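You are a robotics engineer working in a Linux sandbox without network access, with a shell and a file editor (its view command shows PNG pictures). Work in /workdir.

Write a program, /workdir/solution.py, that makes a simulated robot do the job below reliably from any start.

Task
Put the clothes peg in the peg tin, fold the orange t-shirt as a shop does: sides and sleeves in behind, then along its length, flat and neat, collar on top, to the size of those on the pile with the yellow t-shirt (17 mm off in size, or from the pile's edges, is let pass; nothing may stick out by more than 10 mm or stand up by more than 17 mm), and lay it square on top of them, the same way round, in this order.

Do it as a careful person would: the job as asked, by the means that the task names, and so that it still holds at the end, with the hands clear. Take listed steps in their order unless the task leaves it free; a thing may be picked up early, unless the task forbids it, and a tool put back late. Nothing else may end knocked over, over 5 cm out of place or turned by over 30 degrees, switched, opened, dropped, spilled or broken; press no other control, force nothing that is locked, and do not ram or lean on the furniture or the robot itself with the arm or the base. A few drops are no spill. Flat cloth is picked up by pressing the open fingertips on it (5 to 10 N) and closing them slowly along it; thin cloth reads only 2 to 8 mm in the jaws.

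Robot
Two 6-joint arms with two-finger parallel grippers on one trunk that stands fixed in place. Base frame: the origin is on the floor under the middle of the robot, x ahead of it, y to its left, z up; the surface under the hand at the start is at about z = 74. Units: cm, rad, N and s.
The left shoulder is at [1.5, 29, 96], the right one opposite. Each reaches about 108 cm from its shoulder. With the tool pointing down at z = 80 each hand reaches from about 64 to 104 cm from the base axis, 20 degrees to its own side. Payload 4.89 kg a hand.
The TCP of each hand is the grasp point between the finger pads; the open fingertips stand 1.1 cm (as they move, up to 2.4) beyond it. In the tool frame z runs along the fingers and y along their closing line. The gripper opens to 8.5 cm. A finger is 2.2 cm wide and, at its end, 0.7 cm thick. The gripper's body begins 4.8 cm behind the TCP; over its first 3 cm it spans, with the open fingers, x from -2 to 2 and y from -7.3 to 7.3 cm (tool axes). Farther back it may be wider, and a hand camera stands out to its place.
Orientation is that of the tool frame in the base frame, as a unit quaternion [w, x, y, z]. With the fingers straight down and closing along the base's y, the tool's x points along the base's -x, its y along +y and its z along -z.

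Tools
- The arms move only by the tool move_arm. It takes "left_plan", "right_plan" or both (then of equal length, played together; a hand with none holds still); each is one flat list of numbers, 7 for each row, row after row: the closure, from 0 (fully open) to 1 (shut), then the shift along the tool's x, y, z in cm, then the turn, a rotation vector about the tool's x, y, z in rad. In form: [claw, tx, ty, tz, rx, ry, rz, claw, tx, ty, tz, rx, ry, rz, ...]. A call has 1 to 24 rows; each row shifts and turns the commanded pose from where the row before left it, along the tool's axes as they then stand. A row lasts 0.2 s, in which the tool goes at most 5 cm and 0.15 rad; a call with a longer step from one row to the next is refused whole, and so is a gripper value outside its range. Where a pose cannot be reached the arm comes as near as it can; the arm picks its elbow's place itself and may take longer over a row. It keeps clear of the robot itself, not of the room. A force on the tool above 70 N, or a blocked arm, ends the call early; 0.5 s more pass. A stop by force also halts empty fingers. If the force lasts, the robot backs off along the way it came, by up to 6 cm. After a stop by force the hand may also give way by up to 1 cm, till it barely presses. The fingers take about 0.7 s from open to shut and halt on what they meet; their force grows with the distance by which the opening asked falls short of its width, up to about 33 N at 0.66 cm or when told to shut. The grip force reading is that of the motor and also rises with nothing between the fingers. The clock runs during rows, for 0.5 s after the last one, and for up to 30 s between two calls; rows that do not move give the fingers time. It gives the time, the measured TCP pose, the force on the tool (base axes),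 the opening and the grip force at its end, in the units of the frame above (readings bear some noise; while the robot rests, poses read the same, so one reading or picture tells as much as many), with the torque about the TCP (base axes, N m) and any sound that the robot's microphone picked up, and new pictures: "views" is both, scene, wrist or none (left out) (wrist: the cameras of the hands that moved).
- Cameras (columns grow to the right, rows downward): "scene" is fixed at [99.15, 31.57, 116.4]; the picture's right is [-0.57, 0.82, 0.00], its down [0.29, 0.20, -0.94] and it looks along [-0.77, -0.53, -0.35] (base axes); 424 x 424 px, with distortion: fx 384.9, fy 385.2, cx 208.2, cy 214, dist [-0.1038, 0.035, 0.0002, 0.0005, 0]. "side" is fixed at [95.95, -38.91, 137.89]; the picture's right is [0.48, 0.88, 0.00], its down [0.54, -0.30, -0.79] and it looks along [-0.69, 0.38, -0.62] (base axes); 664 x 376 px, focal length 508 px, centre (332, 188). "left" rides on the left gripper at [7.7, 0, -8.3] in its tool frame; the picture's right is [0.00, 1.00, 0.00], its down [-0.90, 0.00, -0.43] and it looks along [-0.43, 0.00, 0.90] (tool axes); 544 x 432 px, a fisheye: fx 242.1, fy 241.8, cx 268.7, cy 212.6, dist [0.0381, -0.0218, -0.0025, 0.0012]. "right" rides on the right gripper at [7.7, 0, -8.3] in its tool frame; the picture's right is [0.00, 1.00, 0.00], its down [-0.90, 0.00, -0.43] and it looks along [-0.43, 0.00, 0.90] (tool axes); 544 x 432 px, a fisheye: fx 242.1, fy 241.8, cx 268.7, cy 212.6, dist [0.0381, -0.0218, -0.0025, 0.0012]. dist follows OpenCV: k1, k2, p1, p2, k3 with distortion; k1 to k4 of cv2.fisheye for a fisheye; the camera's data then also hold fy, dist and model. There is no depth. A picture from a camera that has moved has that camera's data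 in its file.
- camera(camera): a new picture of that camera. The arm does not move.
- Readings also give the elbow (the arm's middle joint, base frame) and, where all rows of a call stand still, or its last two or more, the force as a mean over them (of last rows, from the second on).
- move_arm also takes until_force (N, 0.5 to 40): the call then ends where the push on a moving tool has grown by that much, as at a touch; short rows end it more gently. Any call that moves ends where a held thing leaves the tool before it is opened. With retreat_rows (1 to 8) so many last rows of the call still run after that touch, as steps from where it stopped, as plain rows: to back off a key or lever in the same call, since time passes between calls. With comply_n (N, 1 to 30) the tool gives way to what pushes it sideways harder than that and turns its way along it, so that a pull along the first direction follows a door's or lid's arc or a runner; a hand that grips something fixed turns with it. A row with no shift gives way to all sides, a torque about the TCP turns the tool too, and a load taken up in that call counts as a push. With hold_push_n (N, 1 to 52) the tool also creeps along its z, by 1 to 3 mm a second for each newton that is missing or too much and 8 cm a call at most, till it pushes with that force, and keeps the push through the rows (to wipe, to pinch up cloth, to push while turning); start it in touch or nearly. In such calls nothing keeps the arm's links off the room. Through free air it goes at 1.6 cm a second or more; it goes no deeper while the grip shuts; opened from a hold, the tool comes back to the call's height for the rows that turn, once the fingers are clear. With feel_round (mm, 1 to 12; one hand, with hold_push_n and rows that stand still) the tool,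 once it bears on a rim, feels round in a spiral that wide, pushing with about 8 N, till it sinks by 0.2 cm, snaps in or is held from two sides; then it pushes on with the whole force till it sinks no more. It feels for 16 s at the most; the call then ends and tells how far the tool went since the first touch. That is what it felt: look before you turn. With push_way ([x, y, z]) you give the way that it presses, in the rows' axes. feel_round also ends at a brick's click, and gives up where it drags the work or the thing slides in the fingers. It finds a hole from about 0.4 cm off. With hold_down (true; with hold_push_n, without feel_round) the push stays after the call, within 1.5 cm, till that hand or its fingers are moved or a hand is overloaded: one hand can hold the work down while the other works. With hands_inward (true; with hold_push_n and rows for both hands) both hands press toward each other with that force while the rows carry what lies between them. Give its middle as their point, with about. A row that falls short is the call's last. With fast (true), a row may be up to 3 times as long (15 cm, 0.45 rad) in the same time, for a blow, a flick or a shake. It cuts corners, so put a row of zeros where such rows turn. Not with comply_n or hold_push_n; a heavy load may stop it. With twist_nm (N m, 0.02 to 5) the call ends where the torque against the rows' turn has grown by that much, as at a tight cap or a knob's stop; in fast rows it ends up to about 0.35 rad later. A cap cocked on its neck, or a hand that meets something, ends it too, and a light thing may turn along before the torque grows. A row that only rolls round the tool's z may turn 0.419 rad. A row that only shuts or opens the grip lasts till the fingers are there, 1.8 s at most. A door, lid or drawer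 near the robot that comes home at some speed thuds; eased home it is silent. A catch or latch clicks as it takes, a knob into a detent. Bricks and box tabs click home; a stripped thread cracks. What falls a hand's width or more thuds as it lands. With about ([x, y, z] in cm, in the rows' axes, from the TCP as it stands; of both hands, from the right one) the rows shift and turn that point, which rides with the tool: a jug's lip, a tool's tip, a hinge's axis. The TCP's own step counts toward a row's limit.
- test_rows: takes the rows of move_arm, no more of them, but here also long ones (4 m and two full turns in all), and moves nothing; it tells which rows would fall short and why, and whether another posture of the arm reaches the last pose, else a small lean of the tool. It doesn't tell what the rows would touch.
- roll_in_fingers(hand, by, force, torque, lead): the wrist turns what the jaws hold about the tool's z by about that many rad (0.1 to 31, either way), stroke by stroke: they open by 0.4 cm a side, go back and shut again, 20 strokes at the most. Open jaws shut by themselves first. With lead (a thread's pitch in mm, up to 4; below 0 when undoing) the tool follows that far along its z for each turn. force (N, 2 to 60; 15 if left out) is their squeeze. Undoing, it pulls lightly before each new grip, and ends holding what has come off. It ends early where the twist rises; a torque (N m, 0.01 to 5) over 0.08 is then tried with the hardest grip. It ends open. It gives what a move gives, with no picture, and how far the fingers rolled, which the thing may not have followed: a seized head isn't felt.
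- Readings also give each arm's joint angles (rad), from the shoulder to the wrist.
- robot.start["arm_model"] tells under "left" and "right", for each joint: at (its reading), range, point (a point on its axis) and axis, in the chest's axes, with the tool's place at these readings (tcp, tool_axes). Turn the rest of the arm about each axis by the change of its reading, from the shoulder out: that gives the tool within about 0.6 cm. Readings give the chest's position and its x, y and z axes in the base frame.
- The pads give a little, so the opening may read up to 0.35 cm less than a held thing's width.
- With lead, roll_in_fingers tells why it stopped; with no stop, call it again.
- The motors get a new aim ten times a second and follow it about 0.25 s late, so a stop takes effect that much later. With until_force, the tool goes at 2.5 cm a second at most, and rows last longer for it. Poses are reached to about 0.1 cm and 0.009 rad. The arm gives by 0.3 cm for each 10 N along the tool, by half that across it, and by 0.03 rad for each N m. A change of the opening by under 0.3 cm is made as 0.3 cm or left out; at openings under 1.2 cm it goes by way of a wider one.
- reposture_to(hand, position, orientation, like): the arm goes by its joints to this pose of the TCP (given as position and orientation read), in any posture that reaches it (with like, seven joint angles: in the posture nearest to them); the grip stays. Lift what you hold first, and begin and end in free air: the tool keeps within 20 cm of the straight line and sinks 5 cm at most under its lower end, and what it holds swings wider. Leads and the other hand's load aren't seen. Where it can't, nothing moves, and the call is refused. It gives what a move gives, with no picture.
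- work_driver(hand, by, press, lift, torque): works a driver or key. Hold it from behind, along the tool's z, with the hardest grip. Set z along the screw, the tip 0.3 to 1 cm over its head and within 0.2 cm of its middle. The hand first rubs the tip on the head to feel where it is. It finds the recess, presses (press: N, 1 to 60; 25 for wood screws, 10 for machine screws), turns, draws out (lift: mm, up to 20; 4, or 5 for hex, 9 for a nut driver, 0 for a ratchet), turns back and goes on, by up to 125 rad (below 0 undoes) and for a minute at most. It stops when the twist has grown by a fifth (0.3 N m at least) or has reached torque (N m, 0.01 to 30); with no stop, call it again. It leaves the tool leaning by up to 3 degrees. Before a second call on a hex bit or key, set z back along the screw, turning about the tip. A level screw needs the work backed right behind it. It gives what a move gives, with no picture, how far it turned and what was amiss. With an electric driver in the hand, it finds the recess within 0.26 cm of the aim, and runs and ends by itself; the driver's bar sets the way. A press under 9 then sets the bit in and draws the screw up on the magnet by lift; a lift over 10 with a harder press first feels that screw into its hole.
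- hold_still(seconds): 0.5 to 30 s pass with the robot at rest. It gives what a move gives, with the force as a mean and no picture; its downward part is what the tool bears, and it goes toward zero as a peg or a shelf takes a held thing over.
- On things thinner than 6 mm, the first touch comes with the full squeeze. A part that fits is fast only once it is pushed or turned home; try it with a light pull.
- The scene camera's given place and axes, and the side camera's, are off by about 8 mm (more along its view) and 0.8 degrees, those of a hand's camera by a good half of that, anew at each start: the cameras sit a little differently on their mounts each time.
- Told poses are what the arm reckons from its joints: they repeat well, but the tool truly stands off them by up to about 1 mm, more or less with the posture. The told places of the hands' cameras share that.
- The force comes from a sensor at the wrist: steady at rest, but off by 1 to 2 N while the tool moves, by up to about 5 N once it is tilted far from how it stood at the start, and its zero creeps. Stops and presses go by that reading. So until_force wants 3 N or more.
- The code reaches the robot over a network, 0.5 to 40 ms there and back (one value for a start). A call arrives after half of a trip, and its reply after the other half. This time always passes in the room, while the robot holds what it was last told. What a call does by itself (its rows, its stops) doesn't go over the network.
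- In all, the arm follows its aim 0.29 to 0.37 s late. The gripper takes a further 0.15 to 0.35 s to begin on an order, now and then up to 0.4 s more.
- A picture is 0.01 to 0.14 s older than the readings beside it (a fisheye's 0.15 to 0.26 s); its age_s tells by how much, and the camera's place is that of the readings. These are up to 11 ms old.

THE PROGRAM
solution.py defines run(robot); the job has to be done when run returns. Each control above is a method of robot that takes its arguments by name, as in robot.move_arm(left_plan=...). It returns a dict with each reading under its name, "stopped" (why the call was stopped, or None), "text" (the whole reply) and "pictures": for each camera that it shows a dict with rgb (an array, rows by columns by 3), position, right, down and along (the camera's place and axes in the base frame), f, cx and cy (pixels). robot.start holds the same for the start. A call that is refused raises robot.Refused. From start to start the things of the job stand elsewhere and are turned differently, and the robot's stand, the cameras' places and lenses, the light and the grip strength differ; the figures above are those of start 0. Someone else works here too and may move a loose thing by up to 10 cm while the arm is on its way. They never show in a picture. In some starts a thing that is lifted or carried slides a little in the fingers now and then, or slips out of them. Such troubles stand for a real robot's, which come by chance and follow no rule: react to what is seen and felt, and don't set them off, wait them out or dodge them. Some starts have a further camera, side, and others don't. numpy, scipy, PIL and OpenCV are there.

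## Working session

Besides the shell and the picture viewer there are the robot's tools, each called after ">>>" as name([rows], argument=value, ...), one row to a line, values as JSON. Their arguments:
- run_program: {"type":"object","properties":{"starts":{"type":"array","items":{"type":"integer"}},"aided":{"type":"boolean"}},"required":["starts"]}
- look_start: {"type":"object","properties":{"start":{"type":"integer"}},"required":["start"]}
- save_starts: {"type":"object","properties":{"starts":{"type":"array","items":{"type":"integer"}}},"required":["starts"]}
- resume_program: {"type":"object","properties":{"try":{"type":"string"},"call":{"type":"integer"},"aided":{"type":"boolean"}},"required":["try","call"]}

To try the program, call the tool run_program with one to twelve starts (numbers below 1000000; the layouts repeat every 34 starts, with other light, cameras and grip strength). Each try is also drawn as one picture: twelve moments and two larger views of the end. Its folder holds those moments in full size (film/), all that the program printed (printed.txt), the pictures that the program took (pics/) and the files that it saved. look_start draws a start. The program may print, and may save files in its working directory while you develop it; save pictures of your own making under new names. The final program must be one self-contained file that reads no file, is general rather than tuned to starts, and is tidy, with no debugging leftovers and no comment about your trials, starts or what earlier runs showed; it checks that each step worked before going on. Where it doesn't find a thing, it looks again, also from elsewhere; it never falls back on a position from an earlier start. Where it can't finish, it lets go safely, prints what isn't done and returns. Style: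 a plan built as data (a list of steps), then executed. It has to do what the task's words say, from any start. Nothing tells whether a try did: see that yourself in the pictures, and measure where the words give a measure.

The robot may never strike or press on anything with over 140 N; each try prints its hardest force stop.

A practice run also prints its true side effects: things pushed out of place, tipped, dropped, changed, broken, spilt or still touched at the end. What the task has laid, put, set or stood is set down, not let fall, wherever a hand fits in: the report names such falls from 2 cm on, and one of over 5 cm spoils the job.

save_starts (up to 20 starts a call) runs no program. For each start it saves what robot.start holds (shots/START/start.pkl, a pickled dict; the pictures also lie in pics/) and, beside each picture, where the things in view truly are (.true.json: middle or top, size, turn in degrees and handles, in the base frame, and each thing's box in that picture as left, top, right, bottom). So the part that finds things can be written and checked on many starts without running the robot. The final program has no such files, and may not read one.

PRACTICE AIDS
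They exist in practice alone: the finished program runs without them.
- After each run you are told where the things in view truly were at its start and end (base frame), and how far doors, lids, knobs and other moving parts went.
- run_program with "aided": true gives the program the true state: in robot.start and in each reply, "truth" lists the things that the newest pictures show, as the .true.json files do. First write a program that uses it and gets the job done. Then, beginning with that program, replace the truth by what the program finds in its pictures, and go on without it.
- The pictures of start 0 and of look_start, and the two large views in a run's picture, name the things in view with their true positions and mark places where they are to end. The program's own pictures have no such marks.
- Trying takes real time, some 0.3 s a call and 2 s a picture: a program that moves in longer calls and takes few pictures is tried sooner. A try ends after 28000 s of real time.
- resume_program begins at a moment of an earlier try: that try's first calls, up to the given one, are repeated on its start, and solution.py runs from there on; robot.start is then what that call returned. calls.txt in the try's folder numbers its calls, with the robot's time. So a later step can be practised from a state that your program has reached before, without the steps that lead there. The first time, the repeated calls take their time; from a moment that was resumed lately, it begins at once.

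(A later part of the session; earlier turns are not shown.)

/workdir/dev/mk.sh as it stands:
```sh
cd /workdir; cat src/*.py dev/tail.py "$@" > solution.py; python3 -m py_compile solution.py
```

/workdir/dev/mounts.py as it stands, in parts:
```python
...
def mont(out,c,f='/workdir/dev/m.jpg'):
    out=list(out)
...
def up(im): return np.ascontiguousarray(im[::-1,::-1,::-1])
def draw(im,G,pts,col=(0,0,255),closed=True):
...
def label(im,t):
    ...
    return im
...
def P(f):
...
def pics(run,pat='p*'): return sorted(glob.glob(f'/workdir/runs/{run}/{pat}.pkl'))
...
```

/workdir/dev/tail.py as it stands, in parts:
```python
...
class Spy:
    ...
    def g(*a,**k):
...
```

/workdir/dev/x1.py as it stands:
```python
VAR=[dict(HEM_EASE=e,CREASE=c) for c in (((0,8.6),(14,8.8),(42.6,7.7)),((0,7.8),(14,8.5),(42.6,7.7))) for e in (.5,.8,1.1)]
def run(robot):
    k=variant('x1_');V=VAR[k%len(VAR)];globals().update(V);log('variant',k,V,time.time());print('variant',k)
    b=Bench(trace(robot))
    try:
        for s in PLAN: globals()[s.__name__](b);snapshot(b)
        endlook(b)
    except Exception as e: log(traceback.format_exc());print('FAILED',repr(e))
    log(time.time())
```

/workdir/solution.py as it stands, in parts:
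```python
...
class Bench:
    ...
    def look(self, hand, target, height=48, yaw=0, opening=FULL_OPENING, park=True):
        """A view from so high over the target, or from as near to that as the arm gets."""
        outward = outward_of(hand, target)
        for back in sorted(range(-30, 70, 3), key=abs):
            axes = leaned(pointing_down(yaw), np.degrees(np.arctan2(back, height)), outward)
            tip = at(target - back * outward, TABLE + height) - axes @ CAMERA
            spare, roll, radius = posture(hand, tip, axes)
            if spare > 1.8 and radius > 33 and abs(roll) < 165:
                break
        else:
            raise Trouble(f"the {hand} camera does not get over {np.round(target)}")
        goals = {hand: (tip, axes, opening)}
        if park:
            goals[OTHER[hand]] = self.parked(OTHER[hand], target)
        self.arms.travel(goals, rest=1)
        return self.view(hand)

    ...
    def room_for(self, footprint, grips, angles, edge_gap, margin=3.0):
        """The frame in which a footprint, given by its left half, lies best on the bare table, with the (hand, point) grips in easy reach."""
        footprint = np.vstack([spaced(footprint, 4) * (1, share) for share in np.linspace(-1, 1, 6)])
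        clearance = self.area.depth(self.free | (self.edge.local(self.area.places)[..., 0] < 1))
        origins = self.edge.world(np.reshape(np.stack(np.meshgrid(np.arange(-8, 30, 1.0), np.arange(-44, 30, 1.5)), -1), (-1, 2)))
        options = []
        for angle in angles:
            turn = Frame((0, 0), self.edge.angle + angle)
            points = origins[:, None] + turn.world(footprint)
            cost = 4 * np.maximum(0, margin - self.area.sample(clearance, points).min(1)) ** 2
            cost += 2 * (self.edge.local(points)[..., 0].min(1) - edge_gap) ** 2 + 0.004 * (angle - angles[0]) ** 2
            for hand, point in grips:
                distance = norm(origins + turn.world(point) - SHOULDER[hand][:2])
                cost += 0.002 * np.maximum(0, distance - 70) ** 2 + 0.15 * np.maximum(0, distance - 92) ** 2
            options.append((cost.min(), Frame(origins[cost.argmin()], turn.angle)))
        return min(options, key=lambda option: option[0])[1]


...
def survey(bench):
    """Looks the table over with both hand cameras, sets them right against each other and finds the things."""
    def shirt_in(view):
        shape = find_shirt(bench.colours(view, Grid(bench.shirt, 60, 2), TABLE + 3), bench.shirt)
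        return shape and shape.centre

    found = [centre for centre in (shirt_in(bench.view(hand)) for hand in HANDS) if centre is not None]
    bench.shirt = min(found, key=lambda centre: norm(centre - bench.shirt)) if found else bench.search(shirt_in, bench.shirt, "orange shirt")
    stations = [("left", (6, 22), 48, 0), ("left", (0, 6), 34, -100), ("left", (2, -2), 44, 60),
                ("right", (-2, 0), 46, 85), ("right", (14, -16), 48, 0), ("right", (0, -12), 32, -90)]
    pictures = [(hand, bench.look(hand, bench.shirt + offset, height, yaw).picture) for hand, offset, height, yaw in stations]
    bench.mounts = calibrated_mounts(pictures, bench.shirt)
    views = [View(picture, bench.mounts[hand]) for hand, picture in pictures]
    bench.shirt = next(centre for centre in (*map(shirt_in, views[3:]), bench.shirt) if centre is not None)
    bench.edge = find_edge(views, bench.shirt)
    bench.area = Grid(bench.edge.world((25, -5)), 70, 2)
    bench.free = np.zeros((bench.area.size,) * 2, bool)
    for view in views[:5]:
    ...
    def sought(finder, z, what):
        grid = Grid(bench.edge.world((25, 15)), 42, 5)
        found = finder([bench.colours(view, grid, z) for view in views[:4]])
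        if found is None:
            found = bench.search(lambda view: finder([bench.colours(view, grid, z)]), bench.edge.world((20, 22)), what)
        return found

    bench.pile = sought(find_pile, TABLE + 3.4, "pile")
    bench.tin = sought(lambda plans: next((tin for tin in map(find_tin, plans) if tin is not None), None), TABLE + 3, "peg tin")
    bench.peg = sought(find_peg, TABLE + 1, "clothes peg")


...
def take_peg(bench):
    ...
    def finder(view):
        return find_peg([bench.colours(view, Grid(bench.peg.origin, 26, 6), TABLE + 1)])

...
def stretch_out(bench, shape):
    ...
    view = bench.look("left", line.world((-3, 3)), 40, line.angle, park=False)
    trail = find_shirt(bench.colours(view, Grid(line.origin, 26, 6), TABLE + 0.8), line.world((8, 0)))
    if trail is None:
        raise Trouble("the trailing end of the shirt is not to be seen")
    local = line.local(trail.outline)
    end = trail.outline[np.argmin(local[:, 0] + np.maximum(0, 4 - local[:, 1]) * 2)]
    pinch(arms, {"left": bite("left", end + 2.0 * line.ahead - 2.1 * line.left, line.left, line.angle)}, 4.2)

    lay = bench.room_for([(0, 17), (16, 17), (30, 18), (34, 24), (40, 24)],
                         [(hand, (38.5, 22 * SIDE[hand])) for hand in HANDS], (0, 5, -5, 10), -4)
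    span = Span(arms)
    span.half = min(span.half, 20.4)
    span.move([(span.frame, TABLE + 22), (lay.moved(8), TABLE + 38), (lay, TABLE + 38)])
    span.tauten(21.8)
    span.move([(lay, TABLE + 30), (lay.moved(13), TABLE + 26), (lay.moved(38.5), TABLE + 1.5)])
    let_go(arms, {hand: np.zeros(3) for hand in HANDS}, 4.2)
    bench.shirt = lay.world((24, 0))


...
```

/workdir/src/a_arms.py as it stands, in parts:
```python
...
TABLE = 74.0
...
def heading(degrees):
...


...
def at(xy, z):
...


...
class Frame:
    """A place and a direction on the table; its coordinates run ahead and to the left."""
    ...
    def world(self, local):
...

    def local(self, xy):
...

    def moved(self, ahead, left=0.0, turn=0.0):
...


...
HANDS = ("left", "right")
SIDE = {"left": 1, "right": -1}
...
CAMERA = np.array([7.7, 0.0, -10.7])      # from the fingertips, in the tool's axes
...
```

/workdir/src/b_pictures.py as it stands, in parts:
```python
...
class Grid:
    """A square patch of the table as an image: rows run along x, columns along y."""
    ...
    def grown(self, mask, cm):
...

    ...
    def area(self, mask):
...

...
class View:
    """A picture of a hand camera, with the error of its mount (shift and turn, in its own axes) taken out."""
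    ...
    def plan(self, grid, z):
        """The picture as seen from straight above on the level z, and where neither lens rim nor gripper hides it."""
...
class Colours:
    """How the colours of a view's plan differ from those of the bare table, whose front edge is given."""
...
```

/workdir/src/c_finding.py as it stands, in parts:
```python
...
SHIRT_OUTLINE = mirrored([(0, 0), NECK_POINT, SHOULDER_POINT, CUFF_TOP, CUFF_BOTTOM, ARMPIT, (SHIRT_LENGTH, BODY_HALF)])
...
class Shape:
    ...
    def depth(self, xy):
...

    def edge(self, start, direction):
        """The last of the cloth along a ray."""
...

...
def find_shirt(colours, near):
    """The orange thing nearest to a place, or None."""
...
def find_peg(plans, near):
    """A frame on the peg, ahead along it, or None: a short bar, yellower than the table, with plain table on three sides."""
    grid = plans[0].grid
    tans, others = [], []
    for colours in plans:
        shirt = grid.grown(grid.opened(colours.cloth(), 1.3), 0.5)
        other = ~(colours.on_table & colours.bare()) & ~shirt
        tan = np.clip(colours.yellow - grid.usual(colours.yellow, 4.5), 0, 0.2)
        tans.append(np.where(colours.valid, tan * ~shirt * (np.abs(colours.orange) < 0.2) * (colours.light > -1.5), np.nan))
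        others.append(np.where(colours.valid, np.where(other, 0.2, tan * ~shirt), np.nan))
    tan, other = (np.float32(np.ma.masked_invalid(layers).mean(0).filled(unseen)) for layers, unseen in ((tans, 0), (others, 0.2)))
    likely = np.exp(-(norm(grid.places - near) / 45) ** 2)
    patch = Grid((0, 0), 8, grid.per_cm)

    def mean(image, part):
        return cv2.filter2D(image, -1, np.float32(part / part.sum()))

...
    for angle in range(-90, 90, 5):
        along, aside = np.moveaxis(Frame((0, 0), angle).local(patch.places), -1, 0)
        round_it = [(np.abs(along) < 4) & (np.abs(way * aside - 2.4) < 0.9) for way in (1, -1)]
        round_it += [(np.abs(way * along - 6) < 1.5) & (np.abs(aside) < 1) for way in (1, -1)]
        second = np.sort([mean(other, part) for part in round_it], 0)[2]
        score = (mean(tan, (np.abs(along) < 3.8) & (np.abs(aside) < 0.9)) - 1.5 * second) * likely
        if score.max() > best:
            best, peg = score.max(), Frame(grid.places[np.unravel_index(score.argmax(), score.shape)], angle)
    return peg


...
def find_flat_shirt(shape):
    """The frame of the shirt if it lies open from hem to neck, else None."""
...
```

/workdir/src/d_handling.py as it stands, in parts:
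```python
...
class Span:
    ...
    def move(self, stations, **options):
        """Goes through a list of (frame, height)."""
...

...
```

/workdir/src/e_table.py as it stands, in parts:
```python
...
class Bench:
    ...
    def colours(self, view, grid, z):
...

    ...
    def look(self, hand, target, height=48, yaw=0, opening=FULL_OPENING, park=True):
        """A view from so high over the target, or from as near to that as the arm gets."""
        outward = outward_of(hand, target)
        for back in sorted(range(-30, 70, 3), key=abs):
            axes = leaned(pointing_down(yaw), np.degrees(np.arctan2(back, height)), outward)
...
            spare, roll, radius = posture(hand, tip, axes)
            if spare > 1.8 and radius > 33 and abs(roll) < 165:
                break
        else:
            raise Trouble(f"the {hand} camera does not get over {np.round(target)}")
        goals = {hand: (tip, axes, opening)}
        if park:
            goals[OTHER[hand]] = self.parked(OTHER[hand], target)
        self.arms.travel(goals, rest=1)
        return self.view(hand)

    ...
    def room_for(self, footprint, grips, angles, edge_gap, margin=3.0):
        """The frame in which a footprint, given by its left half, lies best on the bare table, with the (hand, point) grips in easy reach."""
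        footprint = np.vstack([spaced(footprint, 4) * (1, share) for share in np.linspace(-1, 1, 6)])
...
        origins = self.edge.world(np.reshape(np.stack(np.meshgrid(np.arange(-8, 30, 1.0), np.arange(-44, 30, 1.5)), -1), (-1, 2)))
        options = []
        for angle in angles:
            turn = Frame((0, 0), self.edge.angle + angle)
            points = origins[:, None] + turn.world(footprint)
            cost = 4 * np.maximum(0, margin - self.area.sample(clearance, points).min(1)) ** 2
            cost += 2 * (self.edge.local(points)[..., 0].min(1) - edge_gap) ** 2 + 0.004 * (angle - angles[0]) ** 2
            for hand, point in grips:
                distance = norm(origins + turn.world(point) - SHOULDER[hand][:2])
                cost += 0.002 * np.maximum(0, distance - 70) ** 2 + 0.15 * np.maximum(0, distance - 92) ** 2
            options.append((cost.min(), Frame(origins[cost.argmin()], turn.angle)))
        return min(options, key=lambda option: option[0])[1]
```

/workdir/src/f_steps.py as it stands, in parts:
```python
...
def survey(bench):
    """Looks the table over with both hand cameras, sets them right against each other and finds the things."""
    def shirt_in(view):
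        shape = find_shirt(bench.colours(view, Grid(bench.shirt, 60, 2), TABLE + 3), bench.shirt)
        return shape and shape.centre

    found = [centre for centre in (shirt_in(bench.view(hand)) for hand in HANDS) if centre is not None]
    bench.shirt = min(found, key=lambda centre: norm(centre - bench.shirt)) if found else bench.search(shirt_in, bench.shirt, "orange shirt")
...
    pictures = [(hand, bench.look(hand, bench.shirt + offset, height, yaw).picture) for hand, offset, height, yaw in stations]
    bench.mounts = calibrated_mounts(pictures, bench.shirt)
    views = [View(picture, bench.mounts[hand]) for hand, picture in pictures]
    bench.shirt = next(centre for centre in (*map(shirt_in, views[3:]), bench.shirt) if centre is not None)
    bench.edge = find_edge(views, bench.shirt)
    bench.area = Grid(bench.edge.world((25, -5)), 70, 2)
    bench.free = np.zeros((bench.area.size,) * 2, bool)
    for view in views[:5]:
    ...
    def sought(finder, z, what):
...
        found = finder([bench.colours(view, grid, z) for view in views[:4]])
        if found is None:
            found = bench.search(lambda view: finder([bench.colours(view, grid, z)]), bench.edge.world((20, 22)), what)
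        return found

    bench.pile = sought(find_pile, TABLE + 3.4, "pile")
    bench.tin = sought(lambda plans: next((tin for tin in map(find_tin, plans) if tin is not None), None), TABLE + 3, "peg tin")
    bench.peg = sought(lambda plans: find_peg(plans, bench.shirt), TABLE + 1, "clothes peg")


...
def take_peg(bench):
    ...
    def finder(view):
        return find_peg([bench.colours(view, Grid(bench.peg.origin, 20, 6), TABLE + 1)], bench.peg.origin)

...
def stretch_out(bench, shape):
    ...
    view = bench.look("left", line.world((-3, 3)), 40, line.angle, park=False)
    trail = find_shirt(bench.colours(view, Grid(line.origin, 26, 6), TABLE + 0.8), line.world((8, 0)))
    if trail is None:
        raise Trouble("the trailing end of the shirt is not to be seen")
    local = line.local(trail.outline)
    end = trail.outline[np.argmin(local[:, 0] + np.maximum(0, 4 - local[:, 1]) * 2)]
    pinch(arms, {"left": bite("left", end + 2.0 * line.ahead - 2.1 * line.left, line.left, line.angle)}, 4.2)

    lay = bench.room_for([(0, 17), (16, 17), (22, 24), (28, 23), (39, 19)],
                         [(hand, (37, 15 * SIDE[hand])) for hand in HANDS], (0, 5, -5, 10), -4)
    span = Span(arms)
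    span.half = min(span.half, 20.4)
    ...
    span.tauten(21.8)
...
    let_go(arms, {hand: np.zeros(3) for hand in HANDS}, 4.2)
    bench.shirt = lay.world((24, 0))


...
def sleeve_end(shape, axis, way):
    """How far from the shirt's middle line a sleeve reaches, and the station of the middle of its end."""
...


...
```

```bash
cd /workdir; python3 - <<'EOF'
def sub(p,*pairs):
    s=open(p).read()
    for a,b in pairs:
        assert a in s,a
        s=s.replace(a,b)
    open(p,'w').write(s)
sub('src/c_finding.py',("    global BEST;BEST=best\n",""),("best, peg = 0.035, None","best, peg = 0.065, None"))
sub('src/e_table.py',
("tip = at(target - back * outward, TABLE + height) - axes @ CAMERA","tip = at(target - back * outward - 0.15 * height * heading(yaw), TABLE + height) - axes @ CAMERA"),
("""        clearance = self.area.depth(self.free | (self.edge.local(self.area.places)[..., 0] < 1))
""","""        pile = (np.abs(self.pile.frame.local(self.area.places)) < (self.pile.length / 2, self.pile.width / 2)).all(-1)
        clearance = self.area.depth(self.free & ~pile | (self.edge.local(self.area.places)[..., 0] < 1))
"""))
sub('src/f_steps.py',
("""    stations = [("left", (6, 22), 48, 0), ("left", (0, 6), 34, -100), ("left", (2, -2), 44, 60),
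                ("right", (-2, 0), 46, 85), ("right", (14, -16), 48, 0), ("right", (0, -12), 32, -90)]""",
"""    stations = [("left", (2, 26), 48, 0), ("left", (0, 8), 34, -100), ("left", (4, 6), 44, 60),
                ("right", (-2, 6), 46, 85), ("right", (12, -16), 48, 0), ("right", (0, -14), 32, -90)]"""),
("grid = Grid(bench.edge.world((25, 15)), 42, 5)","grid = Grid(bench.edge.world((25, 15)), 42, 4)"),
("bench.peg = sought(find_peg, TABLE + 1, \"clothes peg\")","bench.peg = sought(lambda plans: find_peg(plans, bench.shirt), TABLE + 1, \"clothes peg\")"),
("find_peg([bench.colours(view, Grid(bench.peg.origin, 26, 6), TABLE + 1)])","find_peg([bench.colours(view, Grid(bench.peg.origin, 20, 6), TABLE + 1)], bench.peg.origin)"),
("bench.room_for([(0, 17), (16, 17), (30, 18), (34, 24), (40, 24)],","bench.room_for([(0, 17), (16, 17), (22, 24), (28, 23), (39, 19)],"),
("[(hand, (38.5, 22 * SIDE[hand])) for hand in HANDS]","[(hand, (37, 15 * SIDE[hand])) for hand in HANDS]"),
("""    span.move([(lay, TABLE + 30), (lay.moved(13), TABLE + 26), (lay.moved(38.5), TABLE + 1.5)])
""","""    span.move([(lay, TABLE + 30), (lay.moved(13), TABLE + 26), (lay.moved(28), TABLE + 11.6)])
    span.half = 15
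    span.move([(lay.moved(37), TABLE + 1.5)])
"""))
EOF
sed -i 's/find_peg=lambda p:b.peg/find_peg=lambda *p:b.peg/' dev/dry.py; python3 dev/dry.py | grep -v '^ '; sed -i "s/x1_/x1b_/" dev/x1.py; sh dev/mk.sh dev/x1.py
```

```text
survey ok 18.2
take_peg Traceback (most recent call last):
Trouble: the peg is not in the jaws

stretch_out ok 68.0
lay_by_hem ok 98.4
smooth_sleeves ok 116.3
spread_shirt ok 118.6
fold_sides ok 181.5
fold_length ok 199.3
lay_on_pile ok 224.2
endlook ok 230.0
```

```bash
cd /workdir; cat > /tmp/t.py <<'EOF'
exec(open('/workdir/dev/mounts.py').read())
out=[]
for f in pics('017_start35')[15:22]:
    p=P(f);v=View(p,p['mount']);e=Frame(*p['edge']);g=Grid((52,-18),34,5);C=Colours(v,e,g,TABLE+.4);S=find_shirt(C,np.array((52,-18)))
    im=v.plan(g,TABLE+.4)[0].copy();im[~C.valid]//=2;draw(im,g,S.outline,(0,0,255));ax=find_flat_shirt(S);t=''
    if ax: draw(im,g,ax.world(SHIRT_OUTLINE),(0,255,0));t=str(np.round([sleeve_end(S,ax,w) for w in(1,-1)],1).tolist())
    out.append(label(up(im),f[-20:]+' '+str((g.grown(S.mask,.6)&~C.valid).sum())+'\n'+t))
mont(out,4)
EOF
python3 /tmp/t.py
```

```text
(no output)
```

View /workdir/dev/m.jpg

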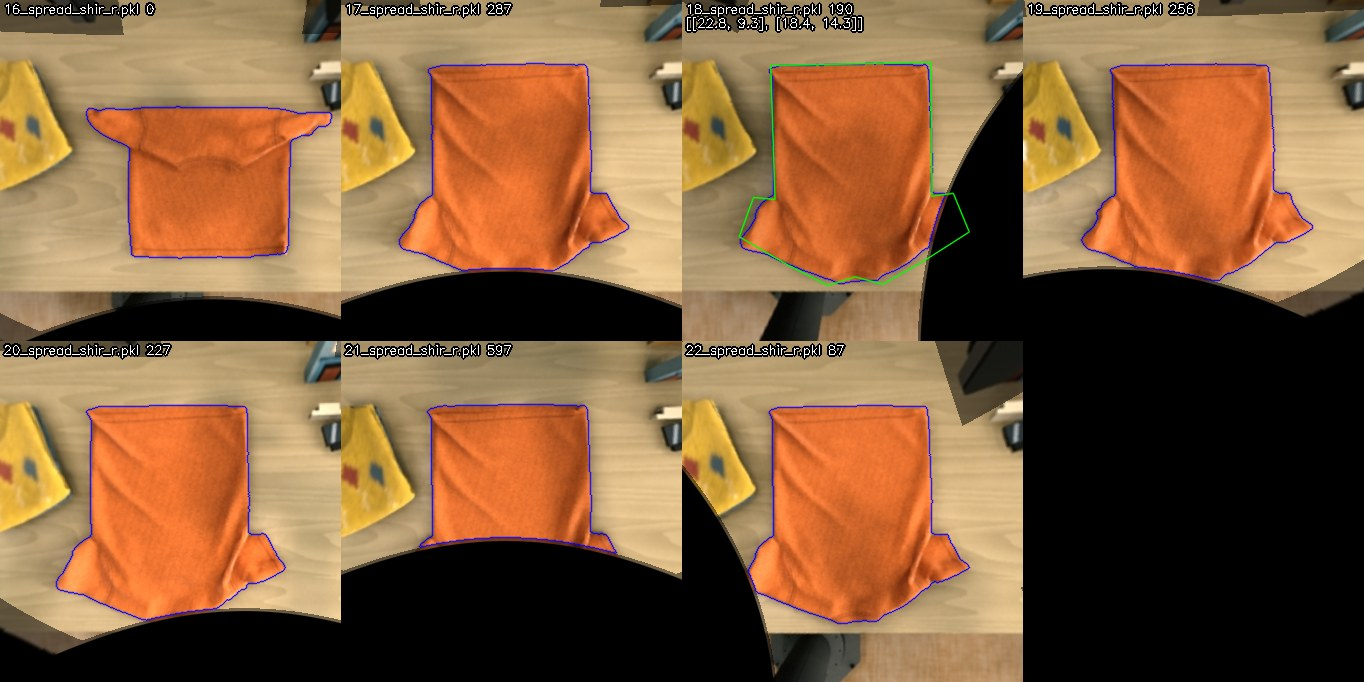

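>>> run_program(starts=[850,69,70,71,73,74], aided=true)

```text
start 850: the program ran to its end; ended at 276 s after 144 calls; force stops 0; side effects: none; picture: runs/018_start850/film.png
truly, at the start (base frame, cm): clothes peg middle [47.6, -8.5, 74.8], turned 168.0 degrees; peg tin top [45.9, 9.2, 74.4], turned -91.0 degrees; orange t-shirt middle [53.7, -20.2, 77.2], its own corners (two of the hem, then the upper outer ends) [[46.0, -22.1, 74.1], [53.0, -20.0, 74.1], [60.3, -29.1, 74.1], [47.0, -13.6, 74.1]], the middle of its top edge [62.4, -21.0, 74.5], 20% lying open; peg tin middle [45.9, 9.2, 76.0], turned -91.0 degrees; folded yellow t-shirt middle [76.4, 3.6, 77.1], turned -66.0 degrees; mug middle [70.0, 38.0, 80.7], turned -70.0 degrees; folded blue t-shirt middle [77.2, 4.3, 75.0], turned -69.0 degrees; kettle switch middle [84.3, 37.3, 79.8], turned to 0.0 degrees (shut 0.0, open 14.0); miniature television middle [73.5, -61.0, 76.7], turned -86.0 degrees
truly, at the end (base frame, cm): clothes peg middle [45.8, 9.4, 75.2], turned 165.0 degrees; peg tin top [45.9, 9.2, 74.4], turned -91.0 degrees; orange t-shirt middle [73.8, 2.8, 79.1], its own corners (two of the hem, then the upper outer ends) [[71.6, 18.1, 74.2], [84.0, -1.8, 79.2], [79.1, 6.2, 79.2], [73.1, 2.2, 78.6]], the middle of its top edge [86.3, 8.4, 78.3], 36% lying open; folded yellow t-shirt middle [76.4, 3.6, 77.1], turned -66.0 degrees; folded blue t-shirt middle [77.2, 4.3, 75.0], turned -69.0 degrees; peg tin middle [45.9, 9.2, 76.0], turned -91.0 degrees; miniature television middle [73.5, -61.0, 76.7], turned -86.0 degrees; kettle switch middle [84.3, 37.3, 79.8], turned to 0.0 degrees (shut 0.0, open 14.0); miniature window shade middle [81.3, -59.0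, 75.4], turned -88.0 degrees; mug middle [70.0, 38.0, 80.7], turned -70.0 degrees; miniature fireplace middle [89.2, -59.0, 81.5], turned -84.0 degrees
truly, parts that move: kettle switch turns from 0 (shut) to 14 (open) degrees: 0 at the start, 0 to 0 on the way, 0 at the end; kettle lid turns from 0 (shut) to 82 (open) degrees: -0 at the start, -0 to -0 on the way, -0 at the end
variant 3

start 69: the program ran to its end; ended at 323 s after 177 calls; force stops 0; side effects: none; picture: runs/018_start69/film.png
truly, at the start (base frame, cm): clothes peg middle [36.3, 7.1, 74.8], turned -117.0 degrees; peg tin top [37.7, 25.9, 74.4], turned -91.0 degrees; orange t-shirt middle [52.2, -10.3, 77.2], its own corners (two of the hem, then the upper outer ends) [[44.3, -9.2, 74.1], [51.6, -9.9, 74.1], [55.1, -21.0, 74.1], [48.3, -1.7, 74.1]], the middle of its top edge [59.9, -14.2, 74.5], 21% lying open; kettle lid middle [84.1, 52.5, 97.5], turned to -0.0 degrees (shut 0.0, open 82.0); kettle switch middle [74.3, 47.3, 79.8], turned to 0.0 degrees (shut 0.0, open 14.0); mug middle [60.0, 48.0, 80.7], turned -70.0 degrees; kettle middle [84.0, 49.7, 87.4], turned -90.0 degrees; folded yellow t-shirt middle [60.9, 12.7, 77.1], turned -62.0 degrees; folded blue t-shirt middle [61.5, 13.2, 75.0], turned -64.0 degrees; kettle base middle [84.0, 52.8, 77.1], turned -90.0 degrees; mug middle [60.0, 64.0, 80.7], turned -120.0 degrees; miniature television middle [63.5, -51.0, 76.7], turned -86.0 degrees; miniature window shade middle [71.3, -49.0, 75.4], turned -88.0 degrees; miniature fireplace middle [79.2, -49.0, 81.5], turned -84.0 degrees; peg tin middle [37.7, 25.9, 76.0], turned -91.0 degrees
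truly, at the end (base frame, cm): clothes peg middle [37.7, 25.9, 75.2], turned 164.0 degrees; peg tin top [37.7, 25.9, 74.4], turned -91.0 degrees; orange t-shirt middle [59.6, 11.7, 79.1], its own corners (two of the hem, then the upper outer ends) [[60.6, 23.2, 78.5], [69.8, 6.0, 77.8], [62.3, 14.0, 78.7], [60.5, 12.7, 80.1]], the middle of its top edge [70.8, 18.5, 78.3], 37% lying open; folded yellow t-shirt middle [60.9, 12.7, 77.1], turned -62.0 degrees; folded blue t-shirt middle [61.5, 13.2, 75.0], turned -64.0 degrees; peg tin middle [37.7, 25.9, 76.0], turned -91.0 degrees; miniature television middle [63.5, -51.0, 76.7], turned -86.0 degrees; miniature window shade middle [71.3, -49.0, 75.4], turned -88.0 degrees; mug middle [60.0, 48.0, 80.7], turned -70.0 degrees; miniature fireplace middle [79.2, -49.0, 81.5], turned -84.0 degrees; kettle switch middle [74.3, 47.3, 79.8], turned to 0.0 degrees (shut 0.0, open 14.0)
truly, parts that move: kettle lid turns from 0 (shut) to 82 (open) degrees: -0 at the start, -0 to -0 on the way, -0 at the end; kettle switch turns from 0 (shut) to 14 (open) degrees: 0 at the start, 0 to 0 on the way, 0 at the end
variant 0

start 70: the program ran to its end; ended at 342 s after 185 calls; force stops 0; side effects: child tee is still touched; picture: runs/018_start70/film.png
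truly, at the start (base frame, cm): clothes peg middle [48.3, -10.4, 74.8], turned -20.0 degrees; peg tin top [45.7, 15.7, 74.4], turned -96.0 degrees; orange t-shirt middle [60.5, -20.6, 77.2], its own corners (two of the hem, then the upper outer ends) [[52.7, -19.2, 74.1], [59.9, -20.1, 74.1], [63.0, -31.4, 74.1], [57.0, -11.9, 74.1]], the middle of its top edge [68.1, -24.8, 74.5], 20% lying open; peg tin middle [45.7, 15.7, 76.0], turned -96.0 degrees; miniature television middle [73.5, -61.0, 76.7], turned -86.0 degrees; folded yellow t-shirt middle [76.9, 0.5, 77.1], turned -115.0 degrees; folded blue t-shirt middle [77.8, 1.0, 75.0], turned -117.0 degrees; miniature window shade middle [81.3, -59.0, 75.4], turned -88.0 degrees
truly, at the end (base frame, cm): clothes peg middle [46.0, 15.6, 75.2], turned -15.0 degrees; peg tin top [45.7, 15.7, 74.4], turned -96.0 degrees; orange t-shirt middle [61.9, -38.2, 74.8], its own corners (two of the hem, then the upper outer ends) [[78.1, -24.8, 76.1], [78.8, -25.9, 75.7], [63.5, -55.0, 74.1], [55.2, -44.9, 74.6]], the middle of its top edge [43.9, -47.0, 74.2], 58% lying open; miniature television middle [73.5, -61.0, 76.7], turned -86.0 degrees; miniature canvas middle [73.5, -70.5, 75.3], turned -90.0 degrees; miniature window shade middle [81.3, -59.0, 75.4], turned -88.0 degrees; miniature cabinet middle [81.5, -73.0, 76.8], turned -86.0 degrees; miniature fireplace middle [89.2, -59.0, 81.5], turned -84.0 degrees; peg tin middle [45.7, 15.7, 76.0], turned -96.0 degrees; miniature window wall middle [97.4, -66.5, 82.1], turned -90.0 degrees; slotted wall block middle [100.0, -66.5, 75.3], turned -90.0 degrees; folded yellow t-shirt middle [76.9, 0.5, 77.1], turned -115.0 degrees; folded blue t-shirt middle [77.8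, 1.0, 75.0], turned -117.0 degrees; miniature plain wall middle [102.6, -66.5, 82.1], turned -90.0 degrees; mug middle [70.0, 38.0, 80.7], turned -70.0 degrees
truly, parts that move: kettle switch turns from 0 (shut) to 14 (open) degrees: 0 at the start, 0 to 0 on the way, 0 at the end
variant 1
FAILED Trouble('the right hand does not hold the cloth')

start 71: the program ran to its end; ended at 397 s after 217 calls; force stops 0; side effects: none; picture: runs/018_start71/film.png
truly, at the start (base frame, cm): clothes peg middle [37.1, -3.5, 74.8], turned -150.0 degrees; peg tin top [38.3, 18.6, 74.4], turned -89.0 degrees; orange t-shirt middle [53.2, -20.3, 77.2], its own corners (two of the hem, then the upper outer ends) [[45.7, -17.7, 74.1], [52.8, -19.7, 74.1], [54.0, -31.3, 74.1], [51.1, -11.1, 74.1]], the middle of its top edge [60.1, -25.6, 74.5], 20% lying open; folded yellow t-shirt middle [67.0, 0.2, 77.1], turned -76.0 degrees; folded blue t-shirt middle [68.0, 1.5, 75.0], turned -78.0 degrees; miniature television middle [63.5, -56.0, 76.7], turned -86.0 degrees; peg tin middle [38.3, 18.6, 76.0], turned -89.0 degrees; kettle switch middle [74.3, 42.3, 79.8], turned to 0.0 degrees (shut 0.0, open 14.0); mug middle [60.0, 43.0, 80.7], turned -70.0 degrees; kettle lid middle [84.0, 47.5, 97.5], turned to -0.0 degrees (shut 0.0, open 82.0); miniature fireplace middle [79.2, -54.0, 81.5], turned -84.0 degrees; miniature window shade middle [71.3, -54.0, 75.4], turned -88.0 degrees; kettle middle [84.0, 44.7, 87.4], turned -90.0 degrees
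truly, at the end (base frame, cm): clothes peg middle [38.3, 18.4, 75.2], turned 165.0 degrees; peg tin top [38.3, 18.6, 74.4], turned -89.0 degrees; orange t-shirt middle [65.0, -0.2, 79.5], its own corners (two of the hem, then the upper outer ends) [[69.6, 6.3, 78.7], [72.4, -3.2, 78.7], [70.0, -4.2, 80.7], [68.1, 2.4, 79.9]], the middle of its top edge [77.7, 2.5, 78.3], 34% lying open; folded yellow t-shirt middle [67.0, 0.2, 77.1], turned -76.0 degrees; folded blue t-shirt middle [68.0, 1.5, 75.0], turned -78.0 degrees; miniature television middle [63.7, -56.0, 76.7], turned -90.0 degrees; miniature fireplace middle [79.2, -54.0, 81.5], turned -85.0 degrees; miniature window shade middle [71.3, -54.0, 75.4], turned -88.0 degrees; miniature canvas middle [63.5, -65.5, 75.3], turned -90.0 degrees; peg tin middle [38.3, 18.6, 76.0], turned -89.0 degrees; miniature cabinet middle [71.5, -68.0, 76.8], turned -86.0 degrees; miniature window wall middle [87.4, -61.5, 82.1], turned -90.0 degrees
truly, parts that move: kettle switch turns from 0 (shut) to 14 (open) degrees: 0 at the start, 0 to 0 on the way, 0 at the end; kettle lid turns from 0 (shut) to 82 (open) degrees: -0 at the start, -0 to -0 on the way, -0 at the end
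variant 2

start 73: the program ran to its end; ended at 382 s after 212 calls; force stops 0; side effects: none; picture: runs/018_start73/film.png
truly, at the start (base frame, cm): clothes peg middle [40.6, 0.7, 74.8], turned 12.0 degrees; peg tin top [43.0, 19.9, 74.4], turned -14.0 degrees; orange t-shirt middle [59.1, -20.9, 77.2], its own corners (two of the hem, then the upper outer ends) [[51.2, -21.1, 74.1], [58.5, -20.5, 74.1], [63.9, -30.8, 74.1], [53.8, -13.1, 74.1]], the middle of its top edge [67.5, -23.3, 74.5], 20% lying open; folded yellow t-shirt middle [66.1, 7.7, 77.1], turned -100.0 degrees; peg tin middle [43.0, 19.9, 76.0], turned -14.0 degrees; folded blue t-shirt middle [67.1, 7.4, 75.0], turned -102.0 degrees; miniature television middle [68.5, -56.0, 76.7], turned -86.0 degrees; miniature window shade middle [76.3, -54.0, 75.4], turned -88.0 degrees; miniature fireplace middle [84.2, -54.0, 81.5], turned -84.0 degrees; mug middle [65.0, 43.0, 80.7], turned -70.0 degrees; miniature canvas middle [68.5, -65.5, 75.3], turned -90.0 degrees; kettle switch middle [79.3, 42.3, 79.8], turned to 0.0 degrees (shut 0.0, open 14.0); miniature cabinet middle [76.5, -68.0, 76.8], turned -86.0 degrees
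truly, at the end (base frame, cm): clothes peg middle [43.0, 19.8, 75.2], turned -14.0 degrees; peg tin top [43.0, 19.9, 74.4], turned -14.0 degrees; orange t-shirt middle [64.2, 8.2, 79.6], its own corners (two of the hem, then the upper outer ends) [[70.8, 10.3, 78.9], [70.5, 3.6, 78.6], [64.7, 10.0, 78.9], [67.6, 5.7, 81.4]], the middle of its top edge [76.7, 6.2, 78.3], 30% lying open; folded yellow t-shirt middle [66.1, 7.7, 77.1], turned -100.0 degrees; folded blue t-shirt middle [67.1, 7.4, 75.0], turned -102.0 degrees; peg tin middle [43.0, 19.9, 76.0], turned -14.0 degrees; miniature television middle [68.5, -56.0, 76.7], turned -86.0 degrees; miniature window shade middle [76.3, -54.0, 75.4], turned -88.0 degrees; mug middle [65.0, 43.0, 80.7], turned -70.0 degrees; miniature fireplace middle [84.2, -54.0, 81.5], turned -84.0 degrees; kettle switch middle [79.3, 42.3, 79.8], turned to 0.0 degrees (shut 0.0, open 14.0)
truly, parts that move: kettle switch turns from 0 (shut) to 14 (open) degrees: 0 at the start, 0 to 0 on the way, 0 at the end; kettle lid turns from 0 (shut) to 82 (open) degrees: -0 at the start, -0 to -0 on the way, -0 at the end
variant 4

start 74: the program ran to its end; ended at 397 s after 216 calls; force stops 0; side effects: none; picture: runs/018_start74/film.png
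truly, at the start (base frame, cm): clothes peg middle [49.7, 0.4, 74.8], turned 166.0 degrees; peg tin top [47.8, 24.8, 74.4], turned -86.0 degrees; orange t-shirt middle [61.4, -14.7, 77.2], its own corners (two of the hem, then the upper outer ends) [[53.5, -13.8, 74.1], [60.8, -14.3, 74.1], [64.5, -25.3, 74.1], [57.3, -6.2, 74.1]], the middle of its top edge [69.2, -18.4, 74.5], 21% lying open; mug middle [70.0, 48.0, 80.7], turned -70.0 degrees; kettle switch middle [84.3, 47.3, 79.8], turned to 0.0 degrees (shut 0.0, open 14.0); kettle lid middle [94.1, 52.5, 97.5], turned to -0.0 degrees (shut 0.0, open 82.0); kettle middle [94.0, 49.7, 87.4], turned -90.0 degrees; peg tin middle [47.8, 24.8, 76.0], turned -86.0 degrees; folded yellow t-shirt middle [78.2, 10.5, 77.1], turned -106.0 degrees; mug middle [70.0, 64.0, 80.7], turned -120.0 degrees; folded blue t-shirt middle [79.2, 10.5, 75.0], turned -108.0 degrees; kettle base middle [94.0, 52.8, 77.1], turned -90.0 degrees; miniature television middle [73.5, -51.0, 76.7], turned -86.0 degrees
truly, at the end (base frame, cm): clothes peg middle [47.8, 24.9, 75.2], turned 165.0 degrees; peg tin top [47.8, 24.8, 74.4], turned -86.0 degrees; orange t-shirt middle [75.8, 11.6, 79.6], its own corners (two of the hem, then the upper outer ends) [[84.6, 16.3, 78.7], [80.4, 6.6, 79.5], [76.6, 12.3, 79.1], [77.4, 9.6, 81.5]], the middle of its top edge [88.8, 8.8, 78.3], 32% lying open; folded yellow t-shirt middle [77.9, 10.6, 77.1], turned -105.0 degrees; folded blue t-shirt middle [78.9, 10.6, 75.0], turned -108.0 degrees; miniature television middle [73.5, -51.0, 76.7], turned -86.0 degrees; miniature window shade middle [81.3, -49.0, 75.4], turned -88.0 degrees; peg tin middle [47.8, 24.8, 76.0], turned -86.0 degrees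; miniature fireplace middle [89.2, -49.0, 81.5], turned -84.0 degrees; kettle switch middle [84.3, 47.3, 79.8], turned to 0.0 degrees (shut 0.0, open 14.0); miniature canvas middle [73.5, -60.5, 75.3], turned -90.0 degrees
truly, parts that move: kettle switch turns from 0 (shut) to 14 (open) degrees: 0 at the start, 0 to 0 on the way, 0 at the end; kettle lid turns from 0 (shut) to 82 (open) degrees: -0 at the start, -0 to -0 on the way, -0 at the end
variant 5
```

```bash
cd /workdir; cat > dev/seq.py <<'EOF'
# seq.py RUN... : one row per run of plan views from spread_shirt on
exec(open('/workdir/dev/mounts.py').read())
def plan(f,r=30,k=3.4,z=.6,c=None):
    p=P(f);v=View(p,p['mount']);e=Frame(*p['edge']);end='end' in f or 'inspect' in f
    t=p['truth'].get('orange t-shirt');c=np.array(t['centre'][:2]) if t else p['shirt']
    if end: z=5;r2=17;g=Grid(c,r2,6)
    else: g=Grid(c,r,k)
    im=up(v.plan(g,TABLE+z)[0]);return label(cv2.resize(im,(205,205)),f.split('/')[-2].split('start')[1]+' '+f.split('/')[-1][1:-4].replace('spread_shir','').replace('fold_','')[:20])
if __name__=='__main__':
    out=[];n=int(sys.argv[1])
    for run in sys.argv[2:]:
        fs=[f for f in pics(run) if not any(w in f for w in('survey','peg','stretch'))]
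        fs=[f for f in fs if not('lay_on' in f and f==[g for g in fs if 'lay_on' in g][0])][1:]
        row=[plan(f) for f in fs];row+=[row[0]*0]*(-len(row)%n);out+=row
    mont(out,n)
EOF
python3 dev/seq.py 7 018_start850 018_start69 018_start70
```

```text
(no output)
```

View /workdir/dev/m.jpg

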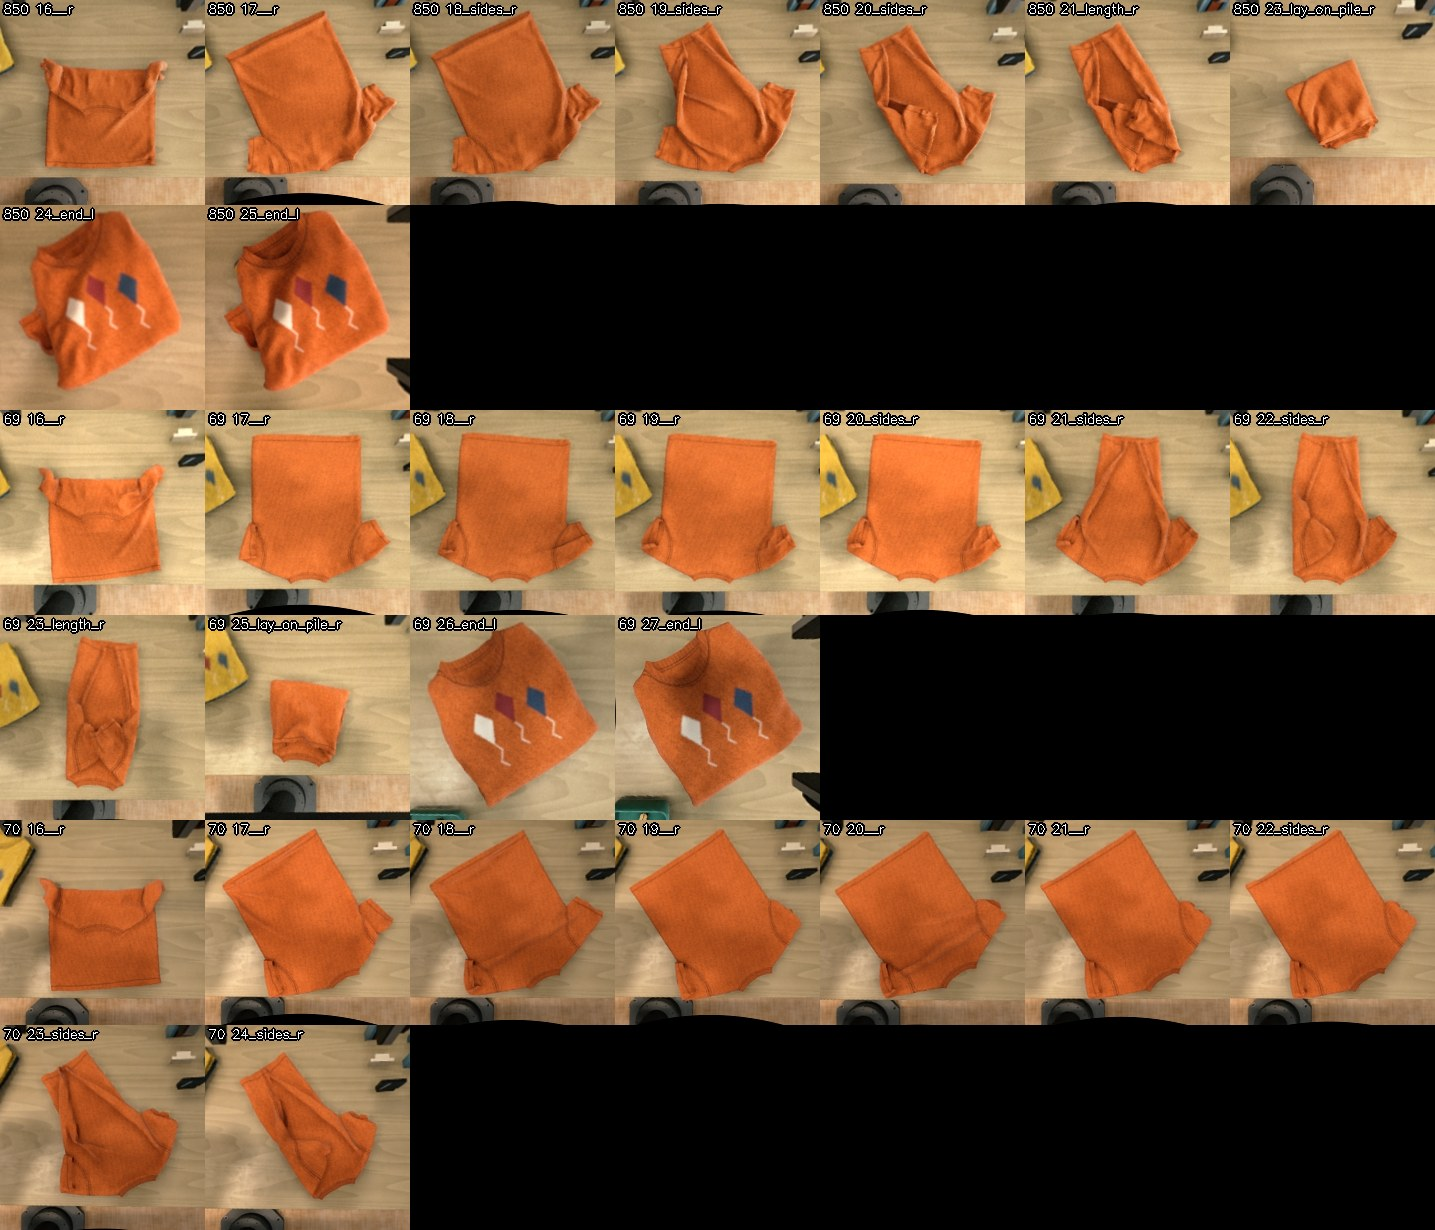

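```bash
cd /workdir; python3 dev/seq.py 7 018_start71 018_start73 018_start74; grep -v 'pic \|TXT\|sleeve_end' runs/018_start69/log.txt | cut -c1-210 | sed -n '17,90p'
```

```text
[32] 66.3s spread_shirt
   see_shirt -> S([52.5, -10.7],308)
   find_flat_shirt -> None
  [34] 68.0s stretch_out S([52.5, -10.7],308)
     room_for -> F([44.0, -11.2],-90.0)
     loose_end -> ([57.47, -19.16] [-0.85, -0.52])
    [34] 68.0s pinch {r:B([57.5, -19.2],out-149,yaw-59,lean0)} 4.20
         l:z104.0 w8.51 r:z74.2 w0.51 T[[44.3,-9.2,74.1],[51.6,-9.9,74.1],[57.4,-19.6,75.0],[48.3,-1.7,74.1]] n[60.0,-14.3,74.5] top85.0 o0.19
    [43] 87.7s pinch {l:B([45.9, -10.8],out0,yaw-90,lean0)} 4.20
         l:z74.2 w0.51 r:z77.5 w0.51 T[[35.6,-12.2,74.2],[45.9,-29.1,74.2],[43.9,-54.4,78.2],[45.9,-9.6,74.1]] n[36.5,-32.7,74.2] top79.3 o0.4
     room_for -> F([24.0, -24.7],0.0)
    [50] 100.7s tauten 21.80
         half 21.9
    [58] 112.6s let_go {l:[0.0, 0.0, 0.0] r:[0.0, 0.0, 0.0]} 4.20
         l:z82.4 w4.2 r:z82.5 w4.2 T[[28.2,-11.1,75.0],[32.1,-42.7,75.1],[61.1,-42.2,75.8],[60.8,-7.3,74.2]] n[47.2,-25.2,74.6] top78.4 o0.66
   see_shirt -> S([45.0, -25.5],990)
   find_flat_shirt -> None
  [62] 118.8s lay_by_hem S([45.0, -25.5],990) F([29.6, -27.2],-173.1)
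     room_for -> F([32.0, -18.7],0.0)
    [62] 118.8s pinch {r:B([34.1, -41.3],out-173,yaw97,lean24) l:B([30.6, -11.9],out-173,yaw-83,lean0)} 3.20
         l:z74.2 w0.44 r:z74.3 w0.32 T[[30.2,-11.0,75.2],[33.9,-42.0,75.0],[61.1,-42.3,75.8],[60.6,-7.0,74.2]] n[47.2,-25.2,74.6] top78.4 o0.65
    [69] 134.4s tauten 17.00
         half 15.3
    [74] 143.7s let_go {l:[3.0, 0.0, 0.0] r:[3.0, 0.0, 0.0]}
         l:z81.6 w2.6 r:z81.6 w2.64 T[[73.0,-3.5,74.3],[72.9,-35.0,74.9],[41.9,-41.9,75.5],[37.3,-3.8,75.9]] n[30.5,-20.1,74.2] top76.8 o0.97
   see_shirt -> S([51.8, -20.1],1461)
   find_flat_shirt -> F([31.1, -19.7],0.3)
  [78] 149.7s smooth_sleeves S([51.8, -20.1],1461) F([31.1, -19.7],0.3)
    [78] 149.7s pinch {l:B([40.7, -2.2],out72,yaw-18,lean0) r:B([41.8, -41.8],out-73,yaw17,lean0)} 2.80 0.40
         l:z74.4 w0.29 r:z74.4 w0.15 T[[73.0,-3.4,74.3],[72.9,-35.0,75.0],[42.0,-42.0,74.2],[37.5,-3.6,75.7]] n[30.6,-20.1,74.2] top76.0 o0.96
    [86] 162.7s tauten 20.80 0.90
         half 20.86
    [91] 168.6s let_go {l:[-0.01, 2.5, 0.0] r:[0.01, -2.5, 0.0]}
         l:z81.6 w2.56 r:z81.7 w2.56 T[[74.2,-3.4,74.2],[72.1,-34.8,75.0],[41.4,-41.0,75.1],[39.6,-0.1,76.5]] n[31.3,-17.5,74.2] top76.5 o0.97
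   see_shirt -> S([52.1, -18.4],1458)
   find_flat_shirt -> F([31.7, -17.4],-2.5)
  [95] 174.3s smooth_sleeves S([52.1, -18.4],1458) F([31.7, -17.4],-2.5)
    [95] 174.3s pinch {l:B([41.9, 0.7],out69,yaw-21,lean0) r:B([41.9, -40.2],out-79,yaw11,lean0)} 2.80 0.40
         l:z74.4 w0.21 r:z74.4 w0.21 T[[74.2,-3.3,74.3],[72.1,-34.8,74.9],[41.4,-40.6,74.3],[40.4,-0.3,75.9]] n[31.3,-17.8,74.2] top76.0 o0.96
    [101] 185.2s tauten 20.80 0.90
         half 20.89
    [104] 188.6s let_go {l:[0.11, 2.5, 0.0] r:[-0.11, -2.5, 0.0]}
         l:z81.7 w2.6 r:z81.7 w2.6 T[[74.2,-3.4,74.2],[72.1,-34.8,74.9],[41.5,-39.8,75.1],[42.0,1.3,76.3]] n[31.6,-16.4,74.2] top76.5 o0.96
   see_shirt -> S([52.3, -18.0],1450)
   find_flat_shirt -> F([32.1, -16.4],-4.0)
[108] 194.3s fold_sides
   see_shirt -> S([52.3, -18.0],1452)
  [111] 198.1s fold_over right B([73.1, -5.4],out86,yaw-4,lean0) F([46.7, -8.6],-6.2)
    [111] 198.1s pinch {r:B([73.1, -5.4],out86,yaw-4,lean0)} 2.80
         l:z103.8 w2.6 r:z74.2 w0.21 T[[73.9,-5.1,74.2],[72.6,-34.4,74.9],[41.5,-39.8,75.1],[42.0,1.3,76.3]] n[31.6,-16.4,74.2] top76.5 o0.96
    [117] 209.8s let_go {r:[-0.27, -2.49, 0.0]}
         l:z103.9 w2.6 r:z82.0 w2.6 T[[72.7,-17.2,75.1],[72.6,-34.4,74.9],[41.5,-39.8,75.1],[44.0,0.0,76.3]] n[31.7,-16.3,74.2] top76.9 o0.86
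  [120] 213.8s fold_over right B([71.0, -33.4],out-94,yaw-4,lean0) F([45.5, -26.2],-1.8)
    [120] 213.8s pinch {r:B([71.0, -33.4],out-94,yaw-4,lean0)} 2.80
         l:z103.9 w2.6 r:z74.2 w0.15 T[[72.6,-17.6,75.1],[71.7,-33.7,74.5],[41.4,-39.8,75.1],[44.0,0.0,76.3]] n[31.7,-16.3,74.2] top76.8 o0.86
    [125] 223.4s let_go {r:[0.08, 2.5, 0.0]}
         l:z103.8 w2.6 r:z82.1 w2.56 T[[73.0,-16.7,75.5],[72.9,-20.1,75.6],[45.1,-37.9,75.3],[43.9,0.0,76.3]] n[32.0,-16.7,74.3] top76.8 o0.75
   see_shirt -> S([50.9, -17.7],1126)
   refitted -> F([32.4, -16.8],-3.9)
  [130] 231.4s fold_over left B([44.1, 1.3],out73,yaw-17,lean0) F([33.0, -8.2],-3.1)
    [130] 231.4s pinch {l:B([44.1, 1.3],out73,yaw-17,lean0)} 2.80
         l:z74.5 w0.21 r:z103.9 w8.51 T[[72.9,-16.7,75.6],[72.9,-20.1,75.6],[45.1,-37.9,75.3],[43.6,0.3,74.5]] n[32.1,-16.6,74.2] top76.8 o0.74
    [137] 244.7s let_go {l:[-0.13, -2.5, 0.0]}
         l:z81.9 w2.6 r:z103.9 w8.51 T[[72.7,-17.2,75.1],[72.9,-20.1,75.6],[45.1,-37.9,75.3],[44.5,-19.3,74.5]] n[32.0,-16.8,74.2] top76.9 o0.64
   see_shirt -> S([51.9, -19.8],974)
   refitted -> F([32.4, -17.0],-3.4)
  [142] 252.1s fold_over right B([44.5, -36.3],out-105,yaw-15,lean0) F([31.9, -25.5],-4.2)
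    [142] 252.1s pinch {r:B([44.5, -36.3],out-105,yaw-15,lean0)} 2.80
         l:z104.0 w2.6 r:z74.2 w0.29 T[[72.7,-17.2,75.1],[72.7,-20.2,75.5],[45.0,-36.8,75.0],[44.5,-19.3,74.5]] n[32.0,-16.9,74.2] top76.9 o0.64
    [149] 265.3s let_go {r:[0.18, 2.49, 0.0]}
         l:z104.0 w2.6 r:z81.9 w2.6 T[[72.8,-17.3,75.1],[72.6,-20.4,75.5],[46.5,-14.4,76.2],[44.5,-17.6,74.5]] n[32.0,-15.0,74.2] top76.8 o0.57
[151] 268.2s fold_length
   see_shirt -> S([53.3, -17.0],839)
   straightened -> F([32.5, -15.4],-4.7)
```

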